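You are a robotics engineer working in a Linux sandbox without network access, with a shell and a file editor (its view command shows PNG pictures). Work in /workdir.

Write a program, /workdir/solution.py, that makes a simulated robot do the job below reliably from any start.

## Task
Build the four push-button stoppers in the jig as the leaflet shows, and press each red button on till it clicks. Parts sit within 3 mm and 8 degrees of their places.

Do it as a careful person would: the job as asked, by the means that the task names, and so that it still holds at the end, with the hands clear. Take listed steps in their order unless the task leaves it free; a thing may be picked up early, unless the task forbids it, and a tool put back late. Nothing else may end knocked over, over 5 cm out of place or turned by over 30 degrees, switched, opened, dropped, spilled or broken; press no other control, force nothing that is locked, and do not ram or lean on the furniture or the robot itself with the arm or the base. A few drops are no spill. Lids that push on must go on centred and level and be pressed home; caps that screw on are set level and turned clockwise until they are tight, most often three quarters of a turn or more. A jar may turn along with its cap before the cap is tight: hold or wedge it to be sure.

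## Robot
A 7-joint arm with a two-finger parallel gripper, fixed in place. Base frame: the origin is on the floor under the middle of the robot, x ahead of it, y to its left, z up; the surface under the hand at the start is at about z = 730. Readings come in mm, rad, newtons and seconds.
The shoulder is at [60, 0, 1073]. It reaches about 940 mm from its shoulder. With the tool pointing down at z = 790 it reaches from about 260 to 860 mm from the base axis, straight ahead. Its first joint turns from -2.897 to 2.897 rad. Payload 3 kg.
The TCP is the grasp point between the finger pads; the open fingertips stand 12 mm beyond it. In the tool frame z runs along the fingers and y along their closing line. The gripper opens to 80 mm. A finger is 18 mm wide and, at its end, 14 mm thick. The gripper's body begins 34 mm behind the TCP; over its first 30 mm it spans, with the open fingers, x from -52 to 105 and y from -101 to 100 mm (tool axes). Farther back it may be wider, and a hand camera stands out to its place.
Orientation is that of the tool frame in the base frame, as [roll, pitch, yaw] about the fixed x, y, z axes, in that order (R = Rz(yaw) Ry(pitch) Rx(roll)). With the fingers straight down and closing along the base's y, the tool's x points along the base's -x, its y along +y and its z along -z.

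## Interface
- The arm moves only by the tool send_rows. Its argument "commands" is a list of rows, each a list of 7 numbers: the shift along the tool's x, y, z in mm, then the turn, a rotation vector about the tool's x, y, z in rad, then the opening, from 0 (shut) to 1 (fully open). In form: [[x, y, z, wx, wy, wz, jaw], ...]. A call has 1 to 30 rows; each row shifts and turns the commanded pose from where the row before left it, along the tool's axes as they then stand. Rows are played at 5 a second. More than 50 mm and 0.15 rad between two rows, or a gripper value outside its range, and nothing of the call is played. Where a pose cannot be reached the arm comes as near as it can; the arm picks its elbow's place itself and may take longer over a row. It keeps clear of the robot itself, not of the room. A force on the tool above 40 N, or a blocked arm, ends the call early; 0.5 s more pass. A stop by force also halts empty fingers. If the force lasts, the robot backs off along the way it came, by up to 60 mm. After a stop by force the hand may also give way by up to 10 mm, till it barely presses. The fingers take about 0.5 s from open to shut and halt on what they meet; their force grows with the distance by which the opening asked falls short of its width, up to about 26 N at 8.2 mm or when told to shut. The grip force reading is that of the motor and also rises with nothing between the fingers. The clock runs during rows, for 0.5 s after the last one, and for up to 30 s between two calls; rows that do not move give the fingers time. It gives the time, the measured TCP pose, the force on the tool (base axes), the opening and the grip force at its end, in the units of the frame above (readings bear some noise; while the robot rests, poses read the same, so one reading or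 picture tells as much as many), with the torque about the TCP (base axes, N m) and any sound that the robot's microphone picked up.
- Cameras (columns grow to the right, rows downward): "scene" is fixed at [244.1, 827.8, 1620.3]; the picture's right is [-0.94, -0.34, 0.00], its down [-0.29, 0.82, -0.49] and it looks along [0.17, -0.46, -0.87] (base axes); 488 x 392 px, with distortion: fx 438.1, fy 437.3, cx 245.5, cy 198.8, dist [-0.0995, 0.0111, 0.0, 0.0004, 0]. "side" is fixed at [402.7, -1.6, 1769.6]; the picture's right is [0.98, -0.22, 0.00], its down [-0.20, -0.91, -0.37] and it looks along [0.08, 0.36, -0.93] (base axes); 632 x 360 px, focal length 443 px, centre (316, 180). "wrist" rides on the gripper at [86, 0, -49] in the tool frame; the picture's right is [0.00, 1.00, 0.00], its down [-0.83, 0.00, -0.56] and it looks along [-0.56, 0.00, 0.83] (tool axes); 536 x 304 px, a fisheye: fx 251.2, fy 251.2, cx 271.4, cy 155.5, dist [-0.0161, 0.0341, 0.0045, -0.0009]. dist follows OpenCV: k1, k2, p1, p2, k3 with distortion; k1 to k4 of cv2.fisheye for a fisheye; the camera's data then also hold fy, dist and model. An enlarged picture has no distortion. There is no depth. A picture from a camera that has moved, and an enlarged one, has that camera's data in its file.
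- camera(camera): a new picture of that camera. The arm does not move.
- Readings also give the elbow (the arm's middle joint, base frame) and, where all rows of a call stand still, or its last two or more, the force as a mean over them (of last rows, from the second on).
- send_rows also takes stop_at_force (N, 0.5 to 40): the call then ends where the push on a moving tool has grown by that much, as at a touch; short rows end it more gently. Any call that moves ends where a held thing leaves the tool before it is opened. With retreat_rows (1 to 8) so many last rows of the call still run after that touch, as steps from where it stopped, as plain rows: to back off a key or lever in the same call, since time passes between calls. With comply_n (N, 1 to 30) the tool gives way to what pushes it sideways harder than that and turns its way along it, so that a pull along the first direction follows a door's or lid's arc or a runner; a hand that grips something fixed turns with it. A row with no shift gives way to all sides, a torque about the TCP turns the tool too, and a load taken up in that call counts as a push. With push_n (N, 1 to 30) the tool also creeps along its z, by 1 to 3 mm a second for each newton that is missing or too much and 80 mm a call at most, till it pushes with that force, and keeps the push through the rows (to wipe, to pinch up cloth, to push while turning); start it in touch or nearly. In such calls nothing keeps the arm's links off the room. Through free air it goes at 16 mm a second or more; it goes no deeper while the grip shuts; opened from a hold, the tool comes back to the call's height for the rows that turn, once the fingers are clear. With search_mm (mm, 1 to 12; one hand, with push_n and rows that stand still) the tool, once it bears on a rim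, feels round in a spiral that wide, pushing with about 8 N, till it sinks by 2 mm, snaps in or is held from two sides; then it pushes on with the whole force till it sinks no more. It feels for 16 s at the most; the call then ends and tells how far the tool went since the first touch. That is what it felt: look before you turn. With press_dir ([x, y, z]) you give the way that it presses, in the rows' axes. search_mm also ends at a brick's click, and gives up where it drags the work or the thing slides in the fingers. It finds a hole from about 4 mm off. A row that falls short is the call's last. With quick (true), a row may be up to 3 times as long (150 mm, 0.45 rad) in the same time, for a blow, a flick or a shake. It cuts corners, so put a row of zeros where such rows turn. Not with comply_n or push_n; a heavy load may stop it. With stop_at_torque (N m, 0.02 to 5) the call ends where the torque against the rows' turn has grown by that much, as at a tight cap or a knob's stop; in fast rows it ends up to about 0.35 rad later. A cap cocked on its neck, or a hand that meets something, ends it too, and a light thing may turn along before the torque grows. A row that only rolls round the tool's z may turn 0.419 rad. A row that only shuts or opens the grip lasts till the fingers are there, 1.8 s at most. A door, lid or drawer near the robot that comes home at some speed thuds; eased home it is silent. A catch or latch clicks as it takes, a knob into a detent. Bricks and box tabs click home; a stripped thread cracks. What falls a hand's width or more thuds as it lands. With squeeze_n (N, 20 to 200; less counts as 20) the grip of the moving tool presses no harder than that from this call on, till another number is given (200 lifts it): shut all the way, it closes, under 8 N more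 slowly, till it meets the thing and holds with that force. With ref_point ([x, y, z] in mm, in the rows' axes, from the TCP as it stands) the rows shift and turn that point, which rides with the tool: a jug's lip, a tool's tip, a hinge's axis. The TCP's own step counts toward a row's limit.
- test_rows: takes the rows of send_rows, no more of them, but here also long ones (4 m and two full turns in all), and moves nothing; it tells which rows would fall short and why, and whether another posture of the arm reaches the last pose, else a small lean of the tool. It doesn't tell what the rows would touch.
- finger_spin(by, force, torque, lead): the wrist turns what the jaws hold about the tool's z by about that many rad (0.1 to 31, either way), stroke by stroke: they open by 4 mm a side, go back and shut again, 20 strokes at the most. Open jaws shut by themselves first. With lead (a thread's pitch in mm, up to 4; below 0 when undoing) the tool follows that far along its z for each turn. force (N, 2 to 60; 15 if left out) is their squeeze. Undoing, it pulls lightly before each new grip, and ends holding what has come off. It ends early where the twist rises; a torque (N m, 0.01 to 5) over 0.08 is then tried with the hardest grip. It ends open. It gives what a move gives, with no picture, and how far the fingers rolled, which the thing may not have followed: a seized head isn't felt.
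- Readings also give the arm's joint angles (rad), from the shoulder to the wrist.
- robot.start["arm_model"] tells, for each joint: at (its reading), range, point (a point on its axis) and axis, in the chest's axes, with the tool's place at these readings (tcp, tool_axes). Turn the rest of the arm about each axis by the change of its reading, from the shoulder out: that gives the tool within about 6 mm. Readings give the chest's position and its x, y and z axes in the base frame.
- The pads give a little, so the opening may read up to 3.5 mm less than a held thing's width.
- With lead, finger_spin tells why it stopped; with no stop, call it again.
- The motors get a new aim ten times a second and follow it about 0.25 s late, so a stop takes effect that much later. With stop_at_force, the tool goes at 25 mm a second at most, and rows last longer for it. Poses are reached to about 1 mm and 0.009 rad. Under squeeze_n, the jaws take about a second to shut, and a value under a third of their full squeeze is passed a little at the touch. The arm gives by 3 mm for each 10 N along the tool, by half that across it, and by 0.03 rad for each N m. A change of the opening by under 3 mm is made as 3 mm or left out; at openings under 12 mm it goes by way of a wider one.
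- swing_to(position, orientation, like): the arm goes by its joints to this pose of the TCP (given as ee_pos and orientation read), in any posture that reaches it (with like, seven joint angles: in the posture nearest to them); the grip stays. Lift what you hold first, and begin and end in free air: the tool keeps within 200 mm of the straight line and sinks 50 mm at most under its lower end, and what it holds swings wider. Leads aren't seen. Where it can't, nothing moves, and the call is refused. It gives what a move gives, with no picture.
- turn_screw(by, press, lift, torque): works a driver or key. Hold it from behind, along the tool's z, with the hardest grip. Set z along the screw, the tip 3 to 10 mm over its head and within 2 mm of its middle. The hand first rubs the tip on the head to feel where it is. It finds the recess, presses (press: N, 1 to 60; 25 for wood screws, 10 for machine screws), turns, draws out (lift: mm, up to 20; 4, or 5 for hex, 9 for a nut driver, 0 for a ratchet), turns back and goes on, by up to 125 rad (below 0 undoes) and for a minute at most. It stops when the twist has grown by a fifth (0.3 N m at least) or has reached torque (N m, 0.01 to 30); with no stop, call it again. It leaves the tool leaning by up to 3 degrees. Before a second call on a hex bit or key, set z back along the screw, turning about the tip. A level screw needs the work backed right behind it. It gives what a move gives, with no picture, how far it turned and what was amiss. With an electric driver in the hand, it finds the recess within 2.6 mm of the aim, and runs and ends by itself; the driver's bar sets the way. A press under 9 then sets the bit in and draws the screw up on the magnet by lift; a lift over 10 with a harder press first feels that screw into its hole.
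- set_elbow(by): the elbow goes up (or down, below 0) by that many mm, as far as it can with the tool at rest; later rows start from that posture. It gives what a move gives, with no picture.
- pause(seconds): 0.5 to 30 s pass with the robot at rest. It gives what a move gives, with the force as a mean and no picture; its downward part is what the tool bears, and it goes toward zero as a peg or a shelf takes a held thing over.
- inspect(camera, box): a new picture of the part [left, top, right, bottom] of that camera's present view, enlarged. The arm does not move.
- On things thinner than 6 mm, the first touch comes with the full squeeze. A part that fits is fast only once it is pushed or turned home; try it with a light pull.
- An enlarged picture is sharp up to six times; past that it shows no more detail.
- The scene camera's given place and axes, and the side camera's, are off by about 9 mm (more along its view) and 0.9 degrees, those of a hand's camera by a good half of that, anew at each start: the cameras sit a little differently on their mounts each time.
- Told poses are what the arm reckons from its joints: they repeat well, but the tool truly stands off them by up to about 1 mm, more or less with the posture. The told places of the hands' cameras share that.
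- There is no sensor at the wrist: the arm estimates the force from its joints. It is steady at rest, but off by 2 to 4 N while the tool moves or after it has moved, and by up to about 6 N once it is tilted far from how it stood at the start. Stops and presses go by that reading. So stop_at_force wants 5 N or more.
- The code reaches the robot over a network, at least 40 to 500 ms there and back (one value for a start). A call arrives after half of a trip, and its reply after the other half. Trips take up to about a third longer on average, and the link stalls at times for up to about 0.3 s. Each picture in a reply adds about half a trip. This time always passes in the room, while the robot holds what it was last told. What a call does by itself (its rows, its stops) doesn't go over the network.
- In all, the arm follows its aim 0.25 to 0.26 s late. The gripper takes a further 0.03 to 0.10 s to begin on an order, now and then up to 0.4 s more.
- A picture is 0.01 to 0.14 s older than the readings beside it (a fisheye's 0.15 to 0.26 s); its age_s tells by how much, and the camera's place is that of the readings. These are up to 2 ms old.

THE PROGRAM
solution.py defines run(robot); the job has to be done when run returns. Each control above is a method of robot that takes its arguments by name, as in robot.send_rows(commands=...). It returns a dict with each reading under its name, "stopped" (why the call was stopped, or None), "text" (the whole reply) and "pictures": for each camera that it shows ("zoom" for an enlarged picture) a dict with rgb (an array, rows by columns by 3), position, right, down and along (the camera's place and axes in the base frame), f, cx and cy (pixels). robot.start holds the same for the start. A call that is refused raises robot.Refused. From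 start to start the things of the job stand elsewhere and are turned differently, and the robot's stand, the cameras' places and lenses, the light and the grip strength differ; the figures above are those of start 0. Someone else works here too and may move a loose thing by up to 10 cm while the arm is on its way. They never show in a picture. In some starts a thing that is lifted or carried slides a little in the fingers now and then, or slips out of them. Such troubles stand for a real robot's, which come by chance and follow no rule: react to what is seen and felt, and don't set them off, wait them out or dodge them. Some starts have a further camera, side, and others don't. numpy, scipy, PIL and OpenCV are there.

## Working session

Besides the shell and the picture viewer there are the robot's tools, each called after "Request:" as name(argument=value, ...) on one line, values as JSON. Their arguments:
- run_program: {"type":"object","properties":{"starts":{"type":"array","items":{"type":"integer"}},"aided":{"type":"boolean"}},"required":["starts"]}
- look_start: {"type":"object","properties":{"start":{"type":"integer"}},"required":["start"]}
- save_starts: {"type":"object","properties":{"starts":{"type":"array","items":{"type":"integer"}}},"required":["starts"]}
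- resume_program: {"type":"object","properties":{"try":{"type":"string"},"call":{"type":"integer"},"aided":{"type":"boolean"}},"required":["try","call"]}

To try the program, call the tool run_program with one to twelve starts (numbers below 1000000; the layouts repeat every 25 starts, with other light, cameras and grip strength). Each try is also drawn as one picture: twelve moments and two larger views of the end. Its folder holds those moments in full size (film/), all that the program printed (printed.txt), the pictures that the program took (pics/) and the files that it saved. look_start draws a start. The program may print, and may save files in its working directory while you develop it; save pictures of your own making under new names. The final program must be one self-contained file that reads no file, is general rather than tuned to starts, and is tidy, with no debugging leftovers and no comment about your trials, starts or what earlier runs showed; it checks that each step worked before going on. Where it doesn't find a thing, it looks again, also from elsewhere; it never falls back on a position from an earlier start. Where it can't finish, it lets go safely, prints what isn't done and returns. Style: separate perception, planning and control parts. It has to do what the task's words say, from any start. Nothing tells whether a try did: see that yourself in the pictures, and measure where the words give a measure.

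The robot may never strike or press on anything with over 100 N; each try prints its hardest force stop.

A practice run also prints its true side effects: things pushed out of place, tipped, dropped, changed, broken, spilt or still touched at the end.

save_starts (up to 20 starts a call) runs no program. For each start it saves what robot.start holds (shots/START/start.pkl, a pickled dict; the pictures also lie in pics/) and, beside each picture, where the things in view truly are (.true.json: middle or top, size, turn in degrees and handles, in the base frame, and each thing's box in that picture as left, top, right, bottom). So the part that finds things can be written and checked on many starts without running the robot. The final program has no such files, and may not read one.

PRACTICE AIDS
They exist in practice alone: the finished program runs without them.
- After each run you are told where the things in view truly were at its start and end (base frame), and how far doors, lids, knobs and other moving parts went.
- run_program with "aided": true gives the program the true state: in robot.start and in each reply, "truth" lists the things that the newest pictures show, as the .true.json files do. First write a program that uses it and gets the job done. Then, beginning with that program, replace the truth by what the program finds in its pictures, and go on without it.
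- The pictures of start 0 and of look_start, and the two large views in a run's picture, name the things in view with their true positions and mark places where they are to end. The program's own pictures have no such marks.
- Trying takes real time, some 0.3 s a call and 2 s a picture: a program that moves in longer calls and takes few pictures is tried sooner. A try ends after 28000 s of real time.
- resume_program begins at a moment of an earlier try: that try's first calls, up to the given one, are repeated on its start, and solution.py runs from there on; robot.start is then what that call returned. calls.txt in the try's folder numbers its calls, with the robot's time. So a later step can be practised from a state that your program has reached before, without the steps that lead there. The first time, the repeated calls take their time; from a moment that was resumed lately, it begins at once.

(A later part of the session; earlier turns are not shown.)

```bash
cd /workdir; ls; wc -l src/*; cat mk.sh; cat src/a_model.py
```

```text
dev
mk.sh
pics
runs
shots
solution.py
src
start0
  386 src/a_model.py
  516 src/b_perception.py
  311 src/c_planning.py
  512 src/d_control.py
   86 src/z_dev.py
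 1811 total
#!/bin/sh
cd /workdir
if [ "$1" = final ]; then cat src/a_model.py src/b_perception.py src/c_planning.py src/d_control.py > solution.py
else cat src/a_model.py src/b_perception.py src/c_planning.py src/d_control.py src/z_dev.py $1 > solution.py; fi
python3 -c "import ast;ast.parse(open('solution.py').read())"; wc -l solution.py
"""Builds the four push-button stoppers in the jig, step by step as the leaflet shows.

Lengths are in mm, angles in rad and forces in N. Places are in the base frame.
"""
from contextlib import suppress
from dataclasses import dataclass, field, replace
from functools import cached_property

import cv2
import numpy as np
from scipy.ndimage import map_coordinates
from scipy.optimize import least_squares, minimize
from scipy.spatial import cKDTree
from scipy.spatial.transform import Rotation

# ======================================================================================
# The things of the job
# ======================================================================================

X, Y, UP = np.eye(3)
TABLE_HEIGHT = 730.0
PLATE_LENGTH, PLATE_WIDTH, PLATE_HEIGHT = 340.0, 92.0, 10.0
NEST_PITCH = 75.0
CARD_WIDTH, CARD_LENGTH, CARD_LEAN = 425.0, 305.0, np.radians(30)
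FULL_OPENING = 80.0


def unit(vector):
    return vector / (np.linalg.norm(vector, axis=-1, keepdims=True) + 1e-12)


def heading(angle):
    """Level unit vectors at these azimuths."""
    return np.stack([np.cos(angle), np.sin(angle), np.zeros_like(angle)], -1)


def azimuth(vector):
    return float(np.arctan2(vector[1], vector[0]))


def cross(a, b):
    return np.array([a[1] * b[2] - a[2] * b[1], a[2] * b[0] - a[0] * b[2], a[0] * b[1] - a[1] * b[0]])


def turn(rotation_vector):
    return Rotation.from_rotvec(rotation_vector).as_matrix()


def level_distance(a, b):
    return float(np.linalg.norm(a[:2] - b[:2]))


def lattice(*axes):
    """All combinations of the given coordinates, as rows."""
    return np.stack(np.meshgrid(*axes, indexing="ij"), -1).reshape(-1, len(axes)).astype(float)


class Turned:
    """A solid of revolution about z, given by its (r, z) outline."""

    def __init__(self, outline, crisp_from=0.0):
        self.outline = np.array(outline, float)
        self.radius, self.height = self.outline.max(0)
        self.crisp_from = crisp_from          # edges under this height are not matched
        self.variants = [self]
        section = np.zeros((int(self.height * 10) + 2, int(self.radius * 10) + 2), np.uint8)
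        cv2.fillPoly(section, [np.round(self.outline * 160).astype(np.int32)], 1, shift=4)
        self.section = cv2.erode(section, np.ones((3, 3), np.uint8)) > 0
        rim = heading(np.linspace(0, 2 * np.pi, 16, endpoint=False))
        self.skin = np.vstack([rim * np.flatnonzero(section[round(z * 10)]).max() / 10 + z * UP
                               for z in np.linspace(0, self.height, int(self.height / 4) + 2)])
        across = np.arange(-self.radius, self.radius, 2.0)
        flesh = lattice(across, across, np.arange(1, self.height, 3.0))
        self.flesh = flesh[self.contains(flesh)]

    def contains(self, points):
        rows, columns = self.section.shape
        r = np.round(np.hypot(points[..., 0], points[..., 1]) * 10).astype(int)
        z = np.round(points[..., 2] * 10).astype(int)
        within = (z > 0) & (z < rows) & (r < columns)
        return within & self.section[np.clip(z, 0, rows - 1), np.minimum(r, columns - 1)]

    def edges(self, eye, step):
        """Points and tangents of the rims and outlines that are seen from eye."""
        points, tangents = [], []
        eye_radius = np.hypot(eye[0], eye[1])
        for (r, z), (next_r, next_z) in zip(self.outline, np.roll(self.outline, -1, 0)):
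            if r <= 0 or z < self.crisp_from:
                continue
            angles = np.linspace(0, 2 * np.pi, max(12, int(2 * np.pi * r / step)), endpoint=False)
            points.append(r * heading(angles) + z * UP)
            tangents.append(heading(angles + np.pi / 2))
            if next_r == r and next_z - z > 2.5 and eye_radius > r:
                wall = np.outer(np.arange(z + step, next_z - step / 2, step), UP)
                for side in (-1, 1):
                    points.append(wall + r * heading(azimuth(eye) + side * np.arccos(r / eye_radius)))
                    tangents.append(np.tile(UP, (len(wall), 1)))
        points, tangents = np.vstack(points), np.vstack(tangents)
        rays = points[:, None] + unit(eye - points)[:, None] * 0.25 * 1.12 ** np.arange(50)[:, None]
        seen = ~self.contains(rays).any(1)
        return points[seen], tangents[seen]


class Coil(Turned):
    """The spring: a sleeve as a solid, a helix of wire to the eye."""

    TURNS, WIRE = 5, 0.72

    def __init__(self, phase=None):
        super().__init__([(6.3, 0), (7.9, 0), (7.9, 13.6), (6.3, 13.6)])
        self.phase = phase
        if phase is None:
            self.variants = [Coil(p) for p in np.arange(8) * np.pi / 4]

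    def edges(self, eye, step):
        turns = np.arange(0, self.TURNS, step / 40) - self.TURNS / 2
        rise = np.interp(abs(turns), [0, .25, .75, 1.25, 1.75, 2.25, 2.5], [0, .8, 2.35, 3.8, 5.15, 5.8, 6.0])
        wire = 7.1 * heading(2 * np.pi * turns + self.phase) + np.outer(6.8 + np.sign(turns) * rise, UP)
        tangents, sight = unit(np.gradient(wire, axis=0)), unit(eye - wire)
        across = self.WIRE * unit(np.cross(tangents, sight))
        points, tangents, sight = np.vstack([wire + across, wire - across]), np.tile(tangents, (2, 1)), np.tile(sight, (2, 1))
        gaps = wire[None] - points[:, None]
        ahead = (gaps * sight[:, None]).sum(-1)
        covered = (ahead > 1.5) & ((gaps ** 2).sum(-1) - ahead ** 2 < self.WIRE ** 2)
        seen = ~covered.any(1)
        return points[seen], tangents[seen]


STEM_OUTLINE = [(0, 0), (15.4, 0), (16, 0.6), (16, 4), (5.8, 4), (5.8, 42.2), (5.2, 43), (4.8, 43),
                (4.8, 54.6), (3.4, 56), (0, 56)]
STEM_TIP = Turned(STEM_OUTLINE, crisp_from=41)
NEST_RING = Turned([(16.6, 0), (24, 0), (24, 8.3), (23.3, 9), (18.2, 9), (16.6, 7.4)])
BODY_SHAPE = Turned([(6.3, 0), (19, 0), (20.5, 2), (20.5, 19), (24, 19), (25, 20), (25, 37), (24, 38),
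                     (18.9, 38), (17.7, 36.8), (17.7, 22), (6.3, 22)], crisp_from=20)
SEAL_SHAPE = Turned([(7.4, 0), (14.2, 0), (15, 0.8), (15, 8.2), (14.2, 9), (7.4, 9), (6.4, 8), (6.4, 1)])
BUTTON_SHAPE = Turned([(0, 6), (5, 6), (5, 0), (15.6, 0), (17, 1.4), (17, 15.5), (15.4, 17), (0, 17)])


@dataclass(frozen=True, eq=False)
class Kind:
    name: str
    shape: Turned
    width: float          # across the band by which it is held
    hub: float            # height of that band's middle over its foot
    grip: float           # height of the TCP over its foot while it is put in
    seat: float           # height of its foot over the plate when it is home
    let_go: float         # the same where the fingers open; from there it slides home
    face: tuple           # height, inner and outer radius of the face that shows from above
    tint: tuple           # weights of log red, green and blue that set it off from the table
    contrast: float       # the least that this face stands out by in good light
    least_tint: float     # and the part, in the hand's shadow
    squeeze: float = 200
    squash: float = 0.0   # share of its width that it loses in the grip
    reversible: bool = False


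STEM = Kind("stem", Turned(STEM_OUTLINE), 11.6, hub=28, grip=38, seat=0, let_go=1,
            face=(4, 7, 14.5), tint=(0, 0, 1), contrast=0.25, least_tint=0.0)
SEAL = Kind("seal", SEAL_SHAPE, 30, hub=4.5, grip=13.7, seat=4, let_go=17,
            face=(9, 8, 13.5), tint=(-1, 0, 1), contrast=0.5, least_tint=0.5, squeeze=20, squash=0.05, reversible=True)
CREAM_BODY = Kind("cream body", BODY_SHAPE, 50, hub=28.5, grip=30, seat=13, let_go=14.5,
                  face=(38, 19.5, 23.5), tint=(0, 0, 1), contrast=0.2, least_tint=0.0)
BLACK_BODY = replace(CREAM_BODY, name="black body", face=(38, 12, 23.5), tint=(-1, 0, 0), contrast=0.35, least_tint=0.6)
SPRING = Kind("spring", Coil(), 15.8, hub=6.8, grip=14.5, seat=35, let_go=50,
              face=(7, 0, 9), tint=(0, 0, 0), contrast=0.02, least_tint=0.0, squeeze=20, reversible=True)
BUTTON = Kind("button", BUTTON_SHAPE, 34, hub=8.5, grip=17.5, seat=50, let_go=50,
              face=(17, 0, 14), tint=(1, -0.5, -0.5), contrast=0.2, least_tint=0.2)
KINDS = (CREAM_BODY, BLACK_BODY, STEM, SEAL, BUTTON, SPRING)


@dataclass(eq=False)
class Part:
    """A part at a pose: foot is the middle of its underside, the last of its axes points up it."""
    kind: Kind
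    foot: np.ndarray
    axes: np.ndarray = field(default_factory=lambda: np.eye(3))
    score: float = 0.0        # the share of its edges that was seen
    evidence: float = 0.0     # the length of those edges, less that of the ones that were not

    @classmethod
    def about(cls, kind, middle, axes):
        return cls(kind, middle - axes[:, 2] * kind.shape.height / 2, axes)

    @property
    def middle(self):
        return self.foot + self.axes[:, 2] * self.kind.shape.height / 2

    @property
    def tilt(self):
        cosine = abs(self.axes[2, 2]) if self.kind.reversible else self.axes[2, 2]
        return float(np.arccos(np.clip(cosine, -1, 1)))

    @property
    def bottom(self):
        return self.skin()[:, 2].min()

    @property
    def astray(self):
        """Whether the part does anything but stand upright on the table."""
        return self.tilt > 0.07 or self.foot[2] > TABLE_HEIGHT + 6

    def moved(self, shift):
        return replace(self, foot=self.foot + shift)

    def skin(self):
        return self.foot + self.kind.shape.skin @ self.axes.T

    def flesh(self):
        return self.foot + self.kind.shape.flesh @ self.axes.T

    def contains(self, points):
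        return self.kind.shape.contains((points - self.foot) @ self.axes)

    def overlaps(self, other):
        """Whether the two stand in each other's place."""
        spines = [part.foot + np.outer(np.linspace(0.1, 0.9, 5) * part.kind.shape.height, part.axes[:, 2]) for part in (self, other)]
        return np.linalg.norm(spines[0][:, None] - spines[1], axis=-1).min() < 0.7 * (self.kind.shape.radius + other.kind.shape.radius)


@dataclass(eq=False)
class Nest:
    name: str
    floor: np.ndarray
    axis: np.ndarray                              # where the next part is to be centred
    parts: list = field(default_factory=list)

    def seated(self, kind):
        return Part(kind, self.axis + kind.seat * UP)

    def contains(self, points):
        inside = NEST_RING.contains(points - self.floor)
        for part in self.parts:
            inside |= part.contains(points)
        return inside

    def skin(self):
        return np.vstack([self.floor + NEST_RING.skin] + [part.skin() for part in self.parts])


class Jig:
    """The plate with its four nests. It gives the frame (right, away, up) of the table."""

    def __init__(self, origin, facing):
        self.origin, self.facing = np.array(origin, float), facing
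        self.axes = np.stack([heading(facing - np.pi / 2), heading(facing), UP], 1)
        self.table = self.origin[2]
        floors = [self.place([(i - 1.5) * NEST_PITCH, 0, PLATE_HEIGHT]) for i in range(4)]
        self.nests = [Nest(name, floor, floor.copy()) for name, floor in zip("ABCD", floors)]

    def place(self, local):
        return self.origin + np.asarray(local, float) @ self.axes.T

    def local(self, points):
        return (points - self.origin) @ self.axes

    def plate(self, height=PLATE_HEIGHT):
        return self.place(lattice(np.linspace(-0.5, 0.5, 35) * PLATE_LENGTH,
                                  np.linspace(-0.5, 0.5, 10) * PLATE_WIDTH, [height]))

    def square(self, point, half):
        """The area (left, right, near, far) round a point."""
        return np.repeat(self.local(point)[:2], 2) + np.array([-1, 1, -1, 1]) * half

    def built(self):
        return [part for nest in self.nests for part in nest.parts]


@dataclass
class Card:
    """The leaflet, a card that leans back on a prop; foot is the middle of its lower edge."""
    foot: np.ndarray
    facing: float
    lean: float = CARD_LEAN

    def place(self, right, up):
        slope = heading(self.facing) * np.sin(self.lean) + UP * np.cos(self.lean)
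        return self.foot + np.multiply.outer(right, heading(self.facing - np.pi / 2)) + np.multiply.outer(up, slope)

    def skin(self):
        right, up = lattice(np.linspace(-0.5, 0.5, 36) * CARD_WIDTH, np.linspace(0, CARD_LENGTH, 26)).T
        front = self.place(right, up)
        ends = front[abs(right) > 0.49 * CARD_WIDTH]
        behind = [ends + heading(self.facing) * depth for depth in np.arange(15, 230, 15)]
        behind = [p[(p - self.foot) @ heading(self.facing) < 230] for p in behind]
        return np.vstack([front] + behind)


@dataclass
class Table:
    """The table's edges, from the jig's middle; walls holds -1 or 1 for each side that stands against one."""
    left: float
    right: float
    near: float
    far: float
    walls: list
    colour: np.ndarray        # log red, green and blue

    @property
    def area(self):
        return np.array([self.left + 8, self.right - 8, self.near + 12, self.far])

    def clip(self, area, margin=0.0):
        return np.clip(area, np.repeat(self.area[::2], 2) - margin, np.repeat(self.area[1::2], 2) + margin)

    def wall_gaps(self, right):
        """How far a place so far right is from each wall."""
        return [2 + (self.right - right if side > 0 else right - self.left) for side in self.walls]


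@dataclass
class Scene:
    """What is known of the workplace."""
    jig: Jig
    table: Table
    card: Card
    loose: list = field(default_factory=list)
    failed: list = field(default_factory=list)      # poses at which a grasp did not work


@dataclass
class Pose:
    """A pose of the tool whose closing line is level.

    The hand camera looks towards the azimuth yaw; lean swings the fingers that way.
    """
    at: np.ndarray
    yaw: float
    lean: float = 0.0

    @cached_property
    def axes(self):
        ahead, sine, cosine = heading(self.yaw), np.sin(self.lean), np.cos(self.lean)
        return np.stack([-ahead * cosine - UP * sine, heading(self.yaw + np.pi / 2), ahead * sine - UP * cosine], 1)

    def moved(self, shift):
        return replace(self, at=self.at + shift)

    def at_height(self, z):
        return self.moved((z - self.at[2]) * UP)

    def is_like(self, other):
        return level_distance(self.at, other.at) < 15 and abs(self.yaw - other.yaw) < 0.4 and abs(self.lean - other.lean) < 0.1

    def towards(self, other, share):
        return Pose(self.at + share * (other.at - self.at), self.yaw + share * (other.yaw - self.yaw),
                    self.lean + share * (other.lean - self.lean))

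    def steps_to(self, other, step, angle):
        swing = np.hypot(other.yaw - self.yaw, other.lean - self.lean)
        count = int(np.ceil(max(np.linalg.norm(other.at - self.at) / step, swing / angle, 1e-6)))
        return [self.towards(other, (i + 1) / count) for i in range(count)]


def finger_boxes(opening):
    """Lower and upper corners of the fingers' pads and shanks in the tool frame."""
    half = opening / 2
    return np.array([[(-9, half, -9), (9, half + 14, 12)], [(-9, -half - 14, -9), (9, -half, 12)],
                     [(-11, half, -34), (11, half + 27, -9)], [(-11, -half - 27, -34), (11, -half, -9)]], float)


HAND_BOXES = np.array([[(-14, -101, -52), (14, 101, -34)], [(-19, -101, -100), (19, 101, -52)],     # palm
                       [(-30, -58, -100), (30, 58, -34)],
                       [(-53, -20, -100), (88, 20, -44)], [(-40, -40, -100), (40, 40, -44)],         # camera mount
                       [(60, -22, -110), (101, 22, -53)], [(60, -22, -110), (110, 22, -63)],         # camera
                       [(-28, -88, -160), (28, 88, -100)]], float)                                   # flange
CUBE = lattice([0, 1], [0, 1], [0, 1])


def box_corners(boxes):
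    return boxes[:, :1] + CUBE * (boxes[:, 1:] - boxes[:, :1])


@dataclass
class Block:
    """A box that rides with the tool and hides part of a picture."""
    pose: Pose
    box: np.ndarray

    def contains(self, points):
        local = (points - self.pose.at) @ self.pose.axes
        return ((local > self.box[0] - [1.5, 0, 0]) & (local < self.box[1] + [1.5, 0, 1])).all(-1)

    def skin(self):
        return self.pose.at + box_corners(self.box[None] + [[-2], [2]])[0] @ self.pose.axes.T
```

```bash
cd /workdir; cat src/b_perception.py
```

```text
# ======================================================================================
# Perception
# ======================================================================================

SLIDE = np.eye(6)[:2]         # twists (shift, turn) of a part that stays upright at its height
FREE = np.diag([1, 1, 1, 0.06, 0.06, 0.06])       # and of one that may lie in any way
GOOD_FIT = 0.4                # share of its edges that confirms a part where it is expected
SURE_FIT = 0.5                # and that shows a part where none was known
PLAIN_FIT = 0.66              # and that leaves no doubt which way it stands
DEPTH_IN_USE = 330.0          # how far behind the jig parts are sought


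class View:
    """A picture with its camera; correction is the mount's error (shift, turn) in the camera's axes."""

    def __init__(self, picture, correction=np.zeros(6), covers=()):
        self.rgb = np.asarray(picture["rgb"])
        self.covers = list(covers)            # the fingers, and what they hold
        self.size = np.array(self.rgb.shape[1::-1])
        self.focal = np.array([picture["f"], picture.get("fy", picture["f"])])
        self.centre = np.array([picture["cx"], picture["cy"]]) - 0.5
        self.model, self.dist = picture.get("model"), picture.get("dist")
        left, _, right = np.linalg.svd(np.array([picture["right"], picture["down"], picture["along"]], float).T)
        self.told = np.array(picture["position"], float), left @ right
        self.log = np.log(self.rgb.astype(np.float32) + 20)
        self.slopes = {}
        self.correct(correction)

    def correct(self, correction):
        position, axes = self.told
        self.eye, self.axes = position + axes @ correction[:3], axes @ turn(correction[3:])
        return self

    def project(self, points):
        local = (np.asarray(points, float) - self.eye) @ self.axes
        if self.model == "fisheye":
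            off_axis = np.linalg.norm(local[..., :2], axis=-1, keepdims=True)
            angle = np.minimum(np.arctan2(off_axis, local[..., 2:]), 1.5)
            flat = unit(local[..., :2]) * angle * np.polyval([*self.dist[3::-1], 1], angle ** 2)
        else:
            flat = local[..., :2] / np.maximum(local[..., 2:], 1.0)
            if self.model is not None:
                square = np.minimum((flat ** 2).sum(-1, keepdims=True), 1.2)
                flat = flat * np.polyval([self.dist[4], self.dist[1], self.dist[0], 1], square)
        return flat * self.focal + self.centre

    def shows(self, pixels, margin=3):
        return ((pixels >= margin) & (pixels <= self.size - 1 - margin)).all(-1)

    def scale(self, point):
        """Pixels to a millimetre at a point."""
        return self.focal[0] / max((point - self.eye) @ self.axes[:, 2], 20.0)

    def may_hide(self, thing, part):
        """Whether a thing comes near the line of sight to a part."""
        sight, offsets = unit(part.middle - self.eye), thing.skin() - self.eye
        aside = offsets - np.outer(offsets @ sight, sight)
        return np.linalg.norm(aside, axis=1).min() < np.hypot(part.kind.shape.radius, part.kind.shape.height / 2) + 15

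    def edge_strength(self, pixels, normals, blur):
        blur = 1.4 ** max(0, round(np.log(blur) / np.log(1.4)))
        if blur not in self.slopes:
            smooth = cv2.GaussianBlur(self.log, (0, 0), blur) * (blur / 8)
            self.slopes[blur] = cv2.Sobel(smooth, -1, 1, 0), cv2.Sobel(smooth, -1, 0, 1)
        across, down = (read(slope, pixels) for slope in self.slopes[blur])
        return np.linalg.norm(across * normals[..., :1] + down * normals[..., 1:], axis=-1)

    def normals(self, points, tangents):
        pixels = self.project(points)
        along = unit(self.project(points + 0.1 * tangents) - pixels)
        return pixels, np.stack([along[:, 1], -along[:, 0]], -1)

    def paint(self, mask, points, value, grow=0):
        hull = cv2.convexHull(np.clip(self.project(points), -2e4, 2e4).astype(np.int32))
        cv2.fillConvexPoly(mask, hull, value)
        if grow:
            cv2.polylines(mask, [hull], True, value, int(2 * grow) + 1)


def read(image, pixels):
    """The image's values at a two-dimensional array of pixels."""
    pixels = pixels.astype(np.float32)
    return cv2.remap(image, pixels[..., 0], pixels[..., 1], cv2.INTER_LINEAR)


def annulus(inner, outer, cell):
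    span = np.arange(-int(outer / cell), int(outer / cell) + 1) * cell
    radius = np.hypot(*np.meshgrid(span, span))
    mask = ((radius >= inner) & (radius <= outer)).astype(np.float32)
    return mask / mask.sum()


def peaks(response, least, spacing, count):
    """Indices of the highest local maxima."""
    found = np.argwhere((response == cv2.dilate(response, np.ones((spacing, spacing)))) & (response > least))
    return [tuple(index) for index in found[np.argsort(-response[tuple(found.T)])][:count]]


def blueness(rgb):
    rgb = rgb.astype(np.float32)
    return np.clip((rgb[..., 2] - rgb[..., :2].mean(-1)) / (rgb.mean(-1) + 25), 0, 0.6)


def find_jig(view, table):
    """The row of four blue nests, roughly, or None."""
    cell = 3.0
    xs, ys = np.arange(-300, 1100, cell), np.arange(-1000, 1000, cell)
    ground = lattice(xs, ys, [table + PLATE_HEIGHT + 2]).reshape(len(xs), len(ys), 3)
    blue = read(blueness(view.rgb), view.project(ground))
    response = cv2.filter2D(blue, -1, annulus(16, 25, cell)) - (
        cv2.filter2D(blue, -1, annulus(0, 11, cell)) + cv2.filter2D(blue, -1, annulus(29, 33, cell))) / 2
    rings = np.array(peaks(response, 0.03, 9, 14), float)
    rows = []
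    for i, first in enumerate(rings):
        for last in rings[:i]:
            if abs(np.linalg.norm(last - first) * cell - 3 * NEST_PITCH) < 25:
                strength = map_coordinates(response, np.linspace(first, last, 4).T, order=1)
                rows.append((strength.mean() + strength.min(), strength.min(), first, last))
    if not rows:
        return None
    _, weakest, first, last = max(rows, key=lambda row: row[0])
    if weakest < 0.01:
        return None
    origin = np.array([*((first + last) / 2 * cell + [xs[0], ys[0]]), table])
    facing = azimuth(last - first) + np.pi / 2
    return Jig(origin, azimuth(heading(facing) * np.sign(heading(facing) @ origin)))


def nest_edges(jig, eye):
    """Points where the nests stand against the bright plate, and the directions off the blue."""
    points, outward = [], []
    arc = np.linspace(-1.2, 1.2, 24)
    for nest in jig.nests:
        near = azimuth(eye - nest.floor)
        for radius, z, angles, sign in ((24, 8.3, near + np.pi + arc, 1), (24, 0, near + arc, 1),
                                        (16.6, 7.4, near + 0.6 * arc, -1), (16.6, 0, near + np.pi + 0.6 * arc, -1)):
            points.append(nest.floor + radius * heading(angles) + z * UP)
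            outward.append(sign * heading(angles))
    return np.vstack(points), np.vstack(outward)


def calibrate(views, jig):
    """The hand camera's mounting error and the exact jig, from views of the empty nests.

    Also gives the median distance, in pixels, of the edges from where they should be.
    """
    def unpack(state):
        return state[:6], Jig(jig.origin + state[6:9], jig.facing + state[9])

    rim = np.vstack([nest.floor + 21 * heading(np.linspace(0, 2 * np.pi, 24)) + 4 * UP for nest in jig.nests])
    shifts = lattice(np.arange(-36, 37), np.arange(-36, 37))[:, None]
    seen = []
    for view in views:
        blue = cv2.GaussianBlur(np.minimum(blueness(view.rgb), 0.3), (0, 0), 3)
        tried = view.project(rim) + shifts
        seen.append(tried[read(blue, tried).mean(1).argmax()])

    def coarse_misfit(state):
        errors = [(view.correct(state[:6]).project(rim + state[6:9]) - pixels).ravel() for view, pixels in zip(views, seen)]
        return np.concatenate(errors + [state[:3] * 0.3, state[3:6] * 200, state[8:9]])

    state = np.append(least_squares(coarse_misfit, np.zeros(9)).x, 0.0)
    brightness = [cv2.GaussianBlur(view.rgb[..., :2].sum(-1, dtype=np.float32), (0, 0), 0.7) for view in views]
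    for reach in (8, 5, 3, 2, 2):
        correction, found = unpack(state)
        matches = []
        for view, image in zip(views, brightness):
            points, outward = nest_edges(found, view.correct(correction).eye)
            pixels, normals = view.normals(points, np.cross(UP, outward))
            normals *= np.sign(((view.project(points + 0.1 * outward) - pixels) * normals).sum(1))[:, None]
            offsets = np.arange(-reach - 0.5, reach + 0.51, 0.25)
            lines = pixels[:, None] + normals[:, None] * offsets[:, None]
            profile = map_coordinates(image, lines[..., ::-1].transpose(2, 0, 1), order=3)
            rise = profile[:, 4:] - profile[:, :-4]
            best = rise.argmax(1)
            usable = (best > 0) & (best < rise.shape[1] - 1) & (rise.max(1) > 15) & view.shows(pixels, 10)
            matches.append((pixels + normals * offsets[2:-2][best][:, None], normals, usable))

        def misfit(state):
            correction, trial = unpack(state)
            errors = [((view.correct(correction).project(nest_edges(trial, view.eye)[0]) - pixels) * normals).sum(1)[usable]
                      for view, (pixels, normals, usable) in zip(views, matches)]
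            return np.concatenate(errors + [np.full(20, trial.table - jig.table)])

        result = least_squares(misfit, state, loss="soft_l1", f_scale=0.5, x_scale=[1] * 3 + [0.003] * 3 + [1] * 3 + [0.01])
        state = result.x
    return (*unpack(state), float(np.median(abs(result.fun))) if len(result.fun) > 600 else np.inf)


def find_table(view, jig):
    """The table's edges and the pale walls that it stands against, or None."""
    image = cv2.GaussianBlur(view.log, (0, 0), 0.6)
    edges, walls = [], []
    for side, outward, along, least in ((-1, -X, np.outer(np.linspace(-200, 20, 40), Y), 260),
                                        (1, X, np.outer(np.linspace(-200, 20, 40), Y), 260),
                                        (0, -Y, np.outer(np.linspace(-380, 380, 40), X), 100)):
        offsets = np.arange(least, least + 400.0)
        pixels = view.project(jig.place(offsets[:, None, None] * outward + along))
        values, shown = read(image, pixels), view.shows(pixels)
        steps = (values[8:] - values[:-8]) * (shown[8:] & shown[:-8])[..., None]
        strength = np.median(np.linalg.norm(steps, axis=-1), axis=1)
        if strength.max() < 0.25:
            return None
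        first = np.argmax(strength > 0.25)
        edge = first + strength[first:first + 12].argmax()
        edges.append((offsets[edge] + 4) * outward.sum())
        beyond = values[edge + 10:edge + 40].mean(0) - values[max(edge - 30, 0):edge - 2].mean(0)
        if side and np.median(beyond.min(-1)) > 0.05:
            walls.append(side)
    top = view.project(jig.place(lattice(np.linspace(-300, 300, 20), np.linspace(-180, -70, 6), [0])))
    return Table(*edges, DEPTH_IN_USE, walls, np.median(read(image, top[None])[0], axis=0))


def find_card(views, jig):
    """The leaflet, by its foot and lower sides against the dark table, or None."""
    images = [cv2.GaussianBlur(view.log[..., 2], (0, 0), 0.8) for view in views]
    along, up = np.linspace(-0.48, 0.48, 50) * CARD_WIDTH, np.linspace(5, 110, 15)

    def card_at(state):
        return Card(jig.place([state[0], state[1], 0]), jig.facing + state[2])

    def misfit(state, gap):
        card, steps = card_at(state), []
        inner, outer = (np.vstack([card.place(along, np.full(50, 1 + inset))]
                                  + [card.place(np.full(15, side * (CARD_WIDTH / 2 - inset)), up) for side in (-1, 1)])
                        for inset in (gap, -gap))
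        for view, image in zip(views, images):
            pixels = view.project(np.stack([inner, outer]))
            values = read(image, pixels)
            steps.append(np.clip(values[0] - values[1], -0.2, 0.5) * view.shows(pixels).all(0))
        return -np.mean(steps)

    guesses = lattice(np.arange(-200, 201, 16), np.arange(90, 300, 8), np.radians(np.arange(-15, 16, 3)))
    state = min(guesses, key=lambda guess: misfit(guess, 7))
    for gap in (5, 2.5):
        simplex = state + np.vstack([np.zeros(3), np.diag([1, 1, 0.004]) * gap])
        result = minimize(misfit, state, args=(gap,), method="Nelder-Mead", options={"initial_simplex": simplex})
        state = result.x
    return card_at(state) if result.fun < -0.2 else None


def read_body_order(view, card):
    """The bodies of nests A to D in the leaflet's step 4, each drawn over a red arrow, or None."""
    cell = 0.5
    right, up = np.meshgrid(np.arange(100, 205, cell), np.arange(235, 165, -cell))
    panel = read(view.log, view.project(card.place(right, up)))
    panel = panel - np.percentile(panel.reshape(-1, 3), 75, axis=0)
    red = panel[..., 0] - panel[..., 1:].mean(-1)
    count, _, boxes, middles = cv2.connectedComponentsWithStats((red > max(0.25, 0.5 * red.max())).astype(np.uint8))
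    arrows = sorted(range(1, count), key=lambda i: -boxes[i, cv2.CC_STAT_AREA])[:4]
    arrows.sort(key=lambda i: middles[i, 0])
    if len(arrows) < 4 or np.ptp(np.diff(middles[arrows, 0])) * cell > 4:
        return None
    shades = []
    for i in arrows:
        column, top = int(middles[i, 0]), boxes[i, cv2.CC_STAT_TOP]
        shades.append(np.mean(panel[max(0, top - 18):max(1, top - 4), max(0, column - 8):column + 9, 1]))
    ranked = np.sort(shades)
    if not ranked[2] - ranked[1] > 0.2:
        return None
    return [BLACK_BODY if shade <= ranked[1] else CREAM_BODY for shade in shades]


def visible_edges(view, shape, part, step, covers):
    """A shape's edges at a part's pose that the view shows, from its foot in the base's axes."""
    points, tangents = shape.edges((view.eye - part.foot) @ part.axes, step)
    points, tangents = points @ part.axes.T, tangents @ part.axes.T
    pixels = view.project(points + part.foot)
    cells = np.round(pixels / max(0.7 * step * view.scale(part.foot), 1.0)) @ [1, 1e4]
    distinct = np.unique(cells, return_index=True)[1]
    distinct = distinct[view.shows(pixels[distinct])]
    points, tangents = points[distinct], tangents[distinct]
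    sight, seen = unit(view.eye - points - part.foot), np.ones(len(points), bool)
    for cover in view.covers + list(covers):
        if view.may_hide(cover, part):
            seen &= ~cover.contains((points + part.foot)[:, None] + sight[:, None] * np.arange(1, 110, 1.5)[:, None]).any(1)
    return points[seen], tangents[seen]


def search_shape(view, shape, part, reach, covers):
    """The part, shifted level by up to reach to where the shape meets most edges."""
    points, tangents = visible_edges(view, shape, part, 1.5, covers)
    if len(points) < 12:
        return replace(part, score=0.0, evidence=-np.inf)
    foot, (_, normals) = part.foot, view.normals(points + part.foot, tangents)
    for cell, count in ((reach / 8, 8), (reach / 32, 4)):
        steps = np.arange(-count, count + 1) * cell
        shifts = lattice(steps, steps, [0])[:, None]
        strength = view.edge_strength(view.project(points + foot + shifts), normals[None], cell * view.scale(foot) * 0.6)
        scores = (strength / (strength + 0.04)).mean(1)
        foot = foot + shifts[scores.argmax(), 0]
    return replace(part, foot=foot, score=scores.max(), evidence=(scores.max() - 0.3) * len(points))


def match_edges(view, middle, arms, tangents, spread, twists):
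    """Finds the picture's edges near the given ones.

    Gives how far off they lie, how far to trust each, whether it counts as seen, and how each twist moves it.
    """
    pixels, normals = view.normals(middle + arms, tangents)
    offsets = np.arange(-2 * spread, 2 * spread + 0.1, 0.25)
    strength = view.edge_strength(pixels[:, None] + normals[:, None] * offsets[:, None], normals[:, None], 1)
    inner, offsets = strength[:, 1:-1], offsets[1:-1]
    ridge = inner * ((inner >= strength[:, :-2]) & (inner > strength[:, 2:]))
    best = (ridge / (ridge + 0.03) * np.exp(-0.5 * (offsets / spread) ** 2)).argmax(1)
    errors, ridge = offsets[best], ridge[np.arange(len(best)), best]
    weights = (ridge / (ridge + 0.03)) ** 2 / (1 + (2 * errors / spread) ** 2)
    slopes = np.stack([((view.project(middle + arms + 0.01 * (twist[:3] + np.cross(twist[3:], arms))) - pixels)
                        * normals).sum(1) * 100 for twist in twists], 1)
    return errors, weights, (abs(errors) < 1.5) & (ridge > 0.015), slopes


def refine_shape(views, shape, part, twists, covers):
    """The part, moved along the twists till the shape lies on the pictures' edges."""
    edges = [visible_edges(view, shape, part, 0.7, covers) for view in views]
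    if min(len(points) for points, _ in edges) < 25:
        return replace(part, score=0.0, evidence=-np.inf)
    middle, swing = part.middle, np.eye(3)
    for spread in (4, 3, 3, 2, 2, 1.5, 1.5):
        matches = [match_edges(view, middle, (points + part.foot - part.middle) @ swing.T, tangents @ swing.T, spread, twists)
                   for view, (points, tangents) in zip(views, edges)]
        errors, weights, seen, slopes = (np.concatenate(column) for column in zip(*matches))
        step = np.linalg.solve(slopes.T @ (slopes * weights[:, None]) + np.eye(len(twists)), slopes.T @ (weights * errors)) @ twists
        middle, swing = middle + step[:3], turn(step[3:]) @ swing
    return replace(Part.about(part.kind, middle, swing @ part.axes), score=seen.mean(), evidence=0.7 * (seen - 0.4).sum())


def fit_part(view, part, reach, twists=SLIDE, covers=(), shape=None):
    """The part's pose in a view, from a guess."""
    tries = [(search_shape(view, variant, part, reach, covers), variant) for variant in (shape or part.kind.shape).variants]
    tries.sort(key=lambda found: -found[0].score)
    return max((refine_shape([view], variant, found, twists, covers) for found, variant in tries[:3]), key=lambda fit: fit.score)


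def fit_held(view, expected, tool):
    """The pose of a held part, which may have slid along the pads or swung between them."""
    squash = expected.kind.squash
    pressed = replace(expected, axes=tool @ np.diag([1 + 0.6 * squash, 1 - squash, 1]) @ tool.T @ expected.axes)
    twists = np.vstack([FREE[:3], np.concatenate([np.zeros(3), tool[:, 1] / 15])])

    def fit_from(drop, pitch):
        guess = Part.about(pressed.kind, pressed.middle - drop * UP, turn(pitch * tool[:, 1]) @ pressed.axes)
        return fit_part(view, fit_part(view, guess, 4, twists), 1, twists)

    best = fit_from(0, 0)
    if best.score < 0.55 or np.linalg.norm(best.foot - expected.foot) > 2.5:
        others = [fit_from(drop, pitch) for drop, pitch in ((3, 0), (6, 0), (11, 0), (-4, 0), (2, 0.3), (2, -0.3))]
        best = max([best] + others, key=lambda fit: fit.score + 0.06 * (fit is best))
    left, _, right = np.linalg.svd(best.axes)
    sight = unit(expected.middle - view.eye)          # one view tells little about depth
    return replace(best, axes=left @ right).moved(-0.7 * sight * ((best.middle - expected.middle) @ sight))


def mask_out(view, scene, things):
    """Mask of the picture without the things (each a set of points), the leaflet, the table's edge and the hand."""
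    mask, table = np.ones(view.rgb.shape[:2], np.uint8), scene.table
    edge = scene.jig.place(lattice(np.linspace(table.left, table.right, 40), [table.near - 25, table.near + 4], [0]))
    for points in things + [scene.card.skin(), edge] + [cover.skin() for cover in view.covers]:
        ahead = points[(points - view.eye) @ view.axes[:, 2] > 15]
        if len(ahead) > 2:
            view.paint(mask, ahead, 0, grow=2 * view.scale(scene.jig.origin))
    return mask


def roughness(view):
    """How much fine detail there is about each pixel."""
    grey = view.log.mean(-1)
    return np.minimum(abs(cv2.GaussianBlur(grey, (0, 0), 0.8) - cv2.GaussianBlur(grey, (0, 0), 3.0)), 0.2)


class Ground:
    """An area (left, right, near, far) of the table at some height, as a view shows it."""

    CELL = 1.5

    def __init__(self, view, jig, area, height, mask):
        rights, aways = (np.arange(low - 40, high + 40, self.CELL) for low, high in (area[:2], area[2:]))
        local = lattice(rights, aways, [height]).reshape(len(rights), len(aways), 3)
        self.inside = ((local[..., :2] >= area[::2]) & (local[..., :2] <= area[1::2])).all(-1)
        self.points = jig.place(local)
        self.pixels, self.scale = view.project(self.points), view.scale(self.points.mean((0, 1)))
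        self.valid = read(mask.astype(np.float32), self.pixels)

    def mean(self, feature, inner, outer):
        """A feature's mean over a ring round each place, and the share of that ring that is seen."""
        values = read(cv2.GaussianBlur(feature, (0, 0), max(0.5, 0.5 * self.scale)), self.pixels) * self.valid
        kernel = annulus(inner, outer, self.CELL)
        share = cv2.filter2D(self.valid, -1, kernel)
        return cv2.filter2D(values, -1, kernel) / (share + 1e-3), share

    def best(self, response, least, count):
        return [self.points[index] for index in peaks(response * self.inside, least, 21, count)]


def likely_places(view, jig, kind, mask, area):
    """Feet of the places in an area where something stands out from the table as this kind does."""
    height, inner, outer = kind.face
    ground = Ground(view, jig, area, height, mask)
    feature = roughness(view) if kind is SPRING else view.log @ np.float32(kind.tint)
    face, face_seen = ground.mean(feature, inner, outer)
    around, around_seen = ground.mean(feature, kind.shape.radius + 5, kind.shape.radius + 11)
    response = (face - (2 if kind is SPRING else 1) * around) * ((face_seen > 0.7) & (around_seen > 0.35))
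    return [point - height * UP for point in ground.best(response, kind.contrast, 6)]


def sample(view, image, part):
    """An image's values all over a part."""
    return read(image, np.clip(view.project(part.flesh()), 0, view.size - 1)[None])[0]


def wire_detail(view, part):
    """How much detail of the size of a spring's wire the picture has where a part is taken to be."""
    grey, scale = view.log.mean(-1), view.scale(part.foot)
    fine = cv2.GaussianBlur(grey, (0, 0), max(0.5, 0.3 * scale)) - cv2.GaussianBlur(grey, (0, 0), 1.2 * scale)
    return float(abs(sample(view, fine, part)).mean())


def has_looks(view, part, table):
    """Whether the picture has the part's colour, or a spring's detail, where the part is taken to be."""
    excess = sample(view, view.log, part) - table.colour
    if (np.median(abs(excess[:, 2] - excess[:, 0] - 0.2)) > 0.28) != (part.kind in (SEAL, BUTTON)):
        return False
    return wire_detail(view, part) > 0.045 if part.kind is SPRING else np.percentile(excess @ part.kind.tint, 80) > part.kind.least_tint


def is_right_way_up(view, part):
    """Whether a part that seems to stand upright does not rather stand on its head."""
    if part.kind.reversible or part.kind is STEM:
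        return True
    return fit_part(view, Part.about(part.kind, part.middle, turn(np.pi * X)), 4).score < part.score + 0.05


def spot_parts(view, scene, area):
    """The parts that stand upright in an area (left, right, near, far) of the bare table."""
    mask, parts = mask_out(view, scene, [scene.jig.plate()] + [nest.skin() for nest in scene.jig.nests]), []
    for kinds in (KINDS[:-1], KINDS[-1:]):          # the slight springs are sought in what is left
        fits = [fit_part(view, Part(kind, foot), 4 if kind is SPRING else 12)
                for kind in kinds for foot in likely_places(view, scene.jig, kind, mask, area)]
        for part in sorted(fits, key=lambda fit: -fit.evidence):
            if part.score < SURE_FIT or read(mask, view.project(part.skin())[None]).mean() < 0.7:
                continue
            if has_looks(view, part, scene.table) and not any(part.overlaps(other) for other in parts):
                view.paint(mask, part.skin(), 0, grow=2 * view.scale(part.foot))
                if is_right_way_up(view, part):
                    parts.append(part)
    return parts


def fit_seated(view, nest, kind, table, in_doubt):
    """The part of this kind that sits home in a nest, or None; in doubt, the picture must show it more clearly."""
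    part = fit_part(view, nest.seated(kind), 3, covers=[nest])
    if in_doubt and not (part.score > 0.57 if kind is SPRING else has_looks(view, part, table)):
        return None
    return part if part.score > GOOD_FIT and level_distance(part.foot, nest.floor) < 2.8 else None


def find_axis(view, nest):
    """Where the tip of a nest's stem stands, at the height of the plate."""
    tip = fit_part(view, nest.seated(STEM), 2, covers=nest.parts[1:], shape=STEM_TIP)
    top = nest.parts[-1].foot - nest.parts[-1].kind.seat * UP
    return tip.foot if tip.score > GOOD_FIT and level_distance(tip.foot, top) < 1.8 else top


def attitudes(kind):
    """Axes for all the ways that a fallen part may lie."""
    tilts = (0, 22, 45, 68, 90) if kind.reversible else (0, 25, 50, 77, 102, 130, 155, 180)
    return [turn(angle * UP) @ turn(tilt * Y) for tilt in np.radians(tilts)
            for angle in np.linspace(0, 2 * np.pi, 1 + int(20 * np.sin(tilt)), endpoint=False)]


def fit_any_way(view, scene, kind, middle, reach):
    """The likeliest poses of a part that lies in any way near a point, best first, each with its shape."""
    covers = scene.jig.nests + scene.loose
    tries = [(search_shape(view, shape, Part.about(kind, middle, axes), reach, covers), shape)
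             for axes in attitudes(kind) for shape in kind.shape.variants[::3]]
    tries.sort(key=lambda found: -found[0].evidence)
    fits = [(refine_shape([view], shape, refine_shape([view], shape, part, FREE, covers), FREE, covers), shape)
            for part, shape in tries[:10]]
    return sorted((fit for fit in fits if has_looks(view, fit[0], scene.table)), key=lambda fit: -fit[0].evidence)


def suspect_places(view, scene, kind, area):
    """Points in an area where a fallen part of this kind seems to lie, the likeliest first."""
    jig = scene.jig
    corners = jig.place(np.array([(-1, -1, 1), (1, -1, 1), (1, 1, 1), (-1, 1, 1)]) * [PLATE_LENGTH / 2, PLATE_WIDTH / 2, PLATE_HEIGHT])
    rim = [np.array([a, b, a - PLATE_HEIGHT * UP, b - PLATE_HEIGHT * UP]) for a, b in zip(corners, np.roll(corners, 1, 0))]
    known = [part.skin() for part in scene.loose + jig.built()]
    mask = mask_out(view, scene, rim + known + [nest.floor + NEST_RING.skin for nest in jig.nests])
    ground = Ground(view, jig, area, 5 + kind.shape.radius * 0.7, mask)
    detail, seen = ground.mean(roughness(view), 0, kind.shape.radius + 3)
    places = ground.best(detail * seen, 0.006, 5)
    for nest in jig.nests:
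        if (abs(jig.local(nest.floor)[:2] - np.reshape(area, (2, 2)).mean(1)) < 50).all():
            places.append(nest.floor + (55 if nest.parts else 28) * UP)
    fits = [fit for place in places for fit, _ in fit_any_way(view, scene, kind, place, kind.shape.radius + 6)[:1]]
    return [fit.middle for fit in sorted(fits, key=lambda fit: -fit.evidence) if fit.score > GOOD_FIT]


def fit_fallen(views, scene, kind, middle):
    """The pose of a part near a point, from views of it from two sides; or None."""
    covers, fits = scene.jig.nests + scene.loose, []
    for view, other in (views, views[::-1]):
        for part, shape in fit_any_way(view, scene, kind, middle, kind.shape.radius + 6)[:4]:
            ray = unit(part.middle - view.eye)
            along = [search_shape(other, shape, part.moved(ray * depth), 1.5, covers) for depth in np.arange(-36, 37, 2.0)]
            depth = (max(along, key=lambda fit: fit.score).foot - part.foot) @ ray
            fit = refine_shape(views, shape, part.moved(ray * depth), FREE, covers)
            fits += [refine_shape(views, variant, fit, FREE, covers) for variant in kind.shape.variants]
    fits = [fit for fit in fits if fit.score > SURE_FIT and fit.bottom > scene.jig.table - 4
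            and not any(thing.contains(fit.flesh()).mean() > 0.2 for thing in covers)]
    best = max(fits, key=lambda fit: fit.evidence, default=None)
    if best and best.tilt < 0.15 and abs(best.bottom - scene.jig.table) < 3:
        return Part(kind, np.append(best.middle[:2], scene.jig.table), score=best.score)
    return best
```

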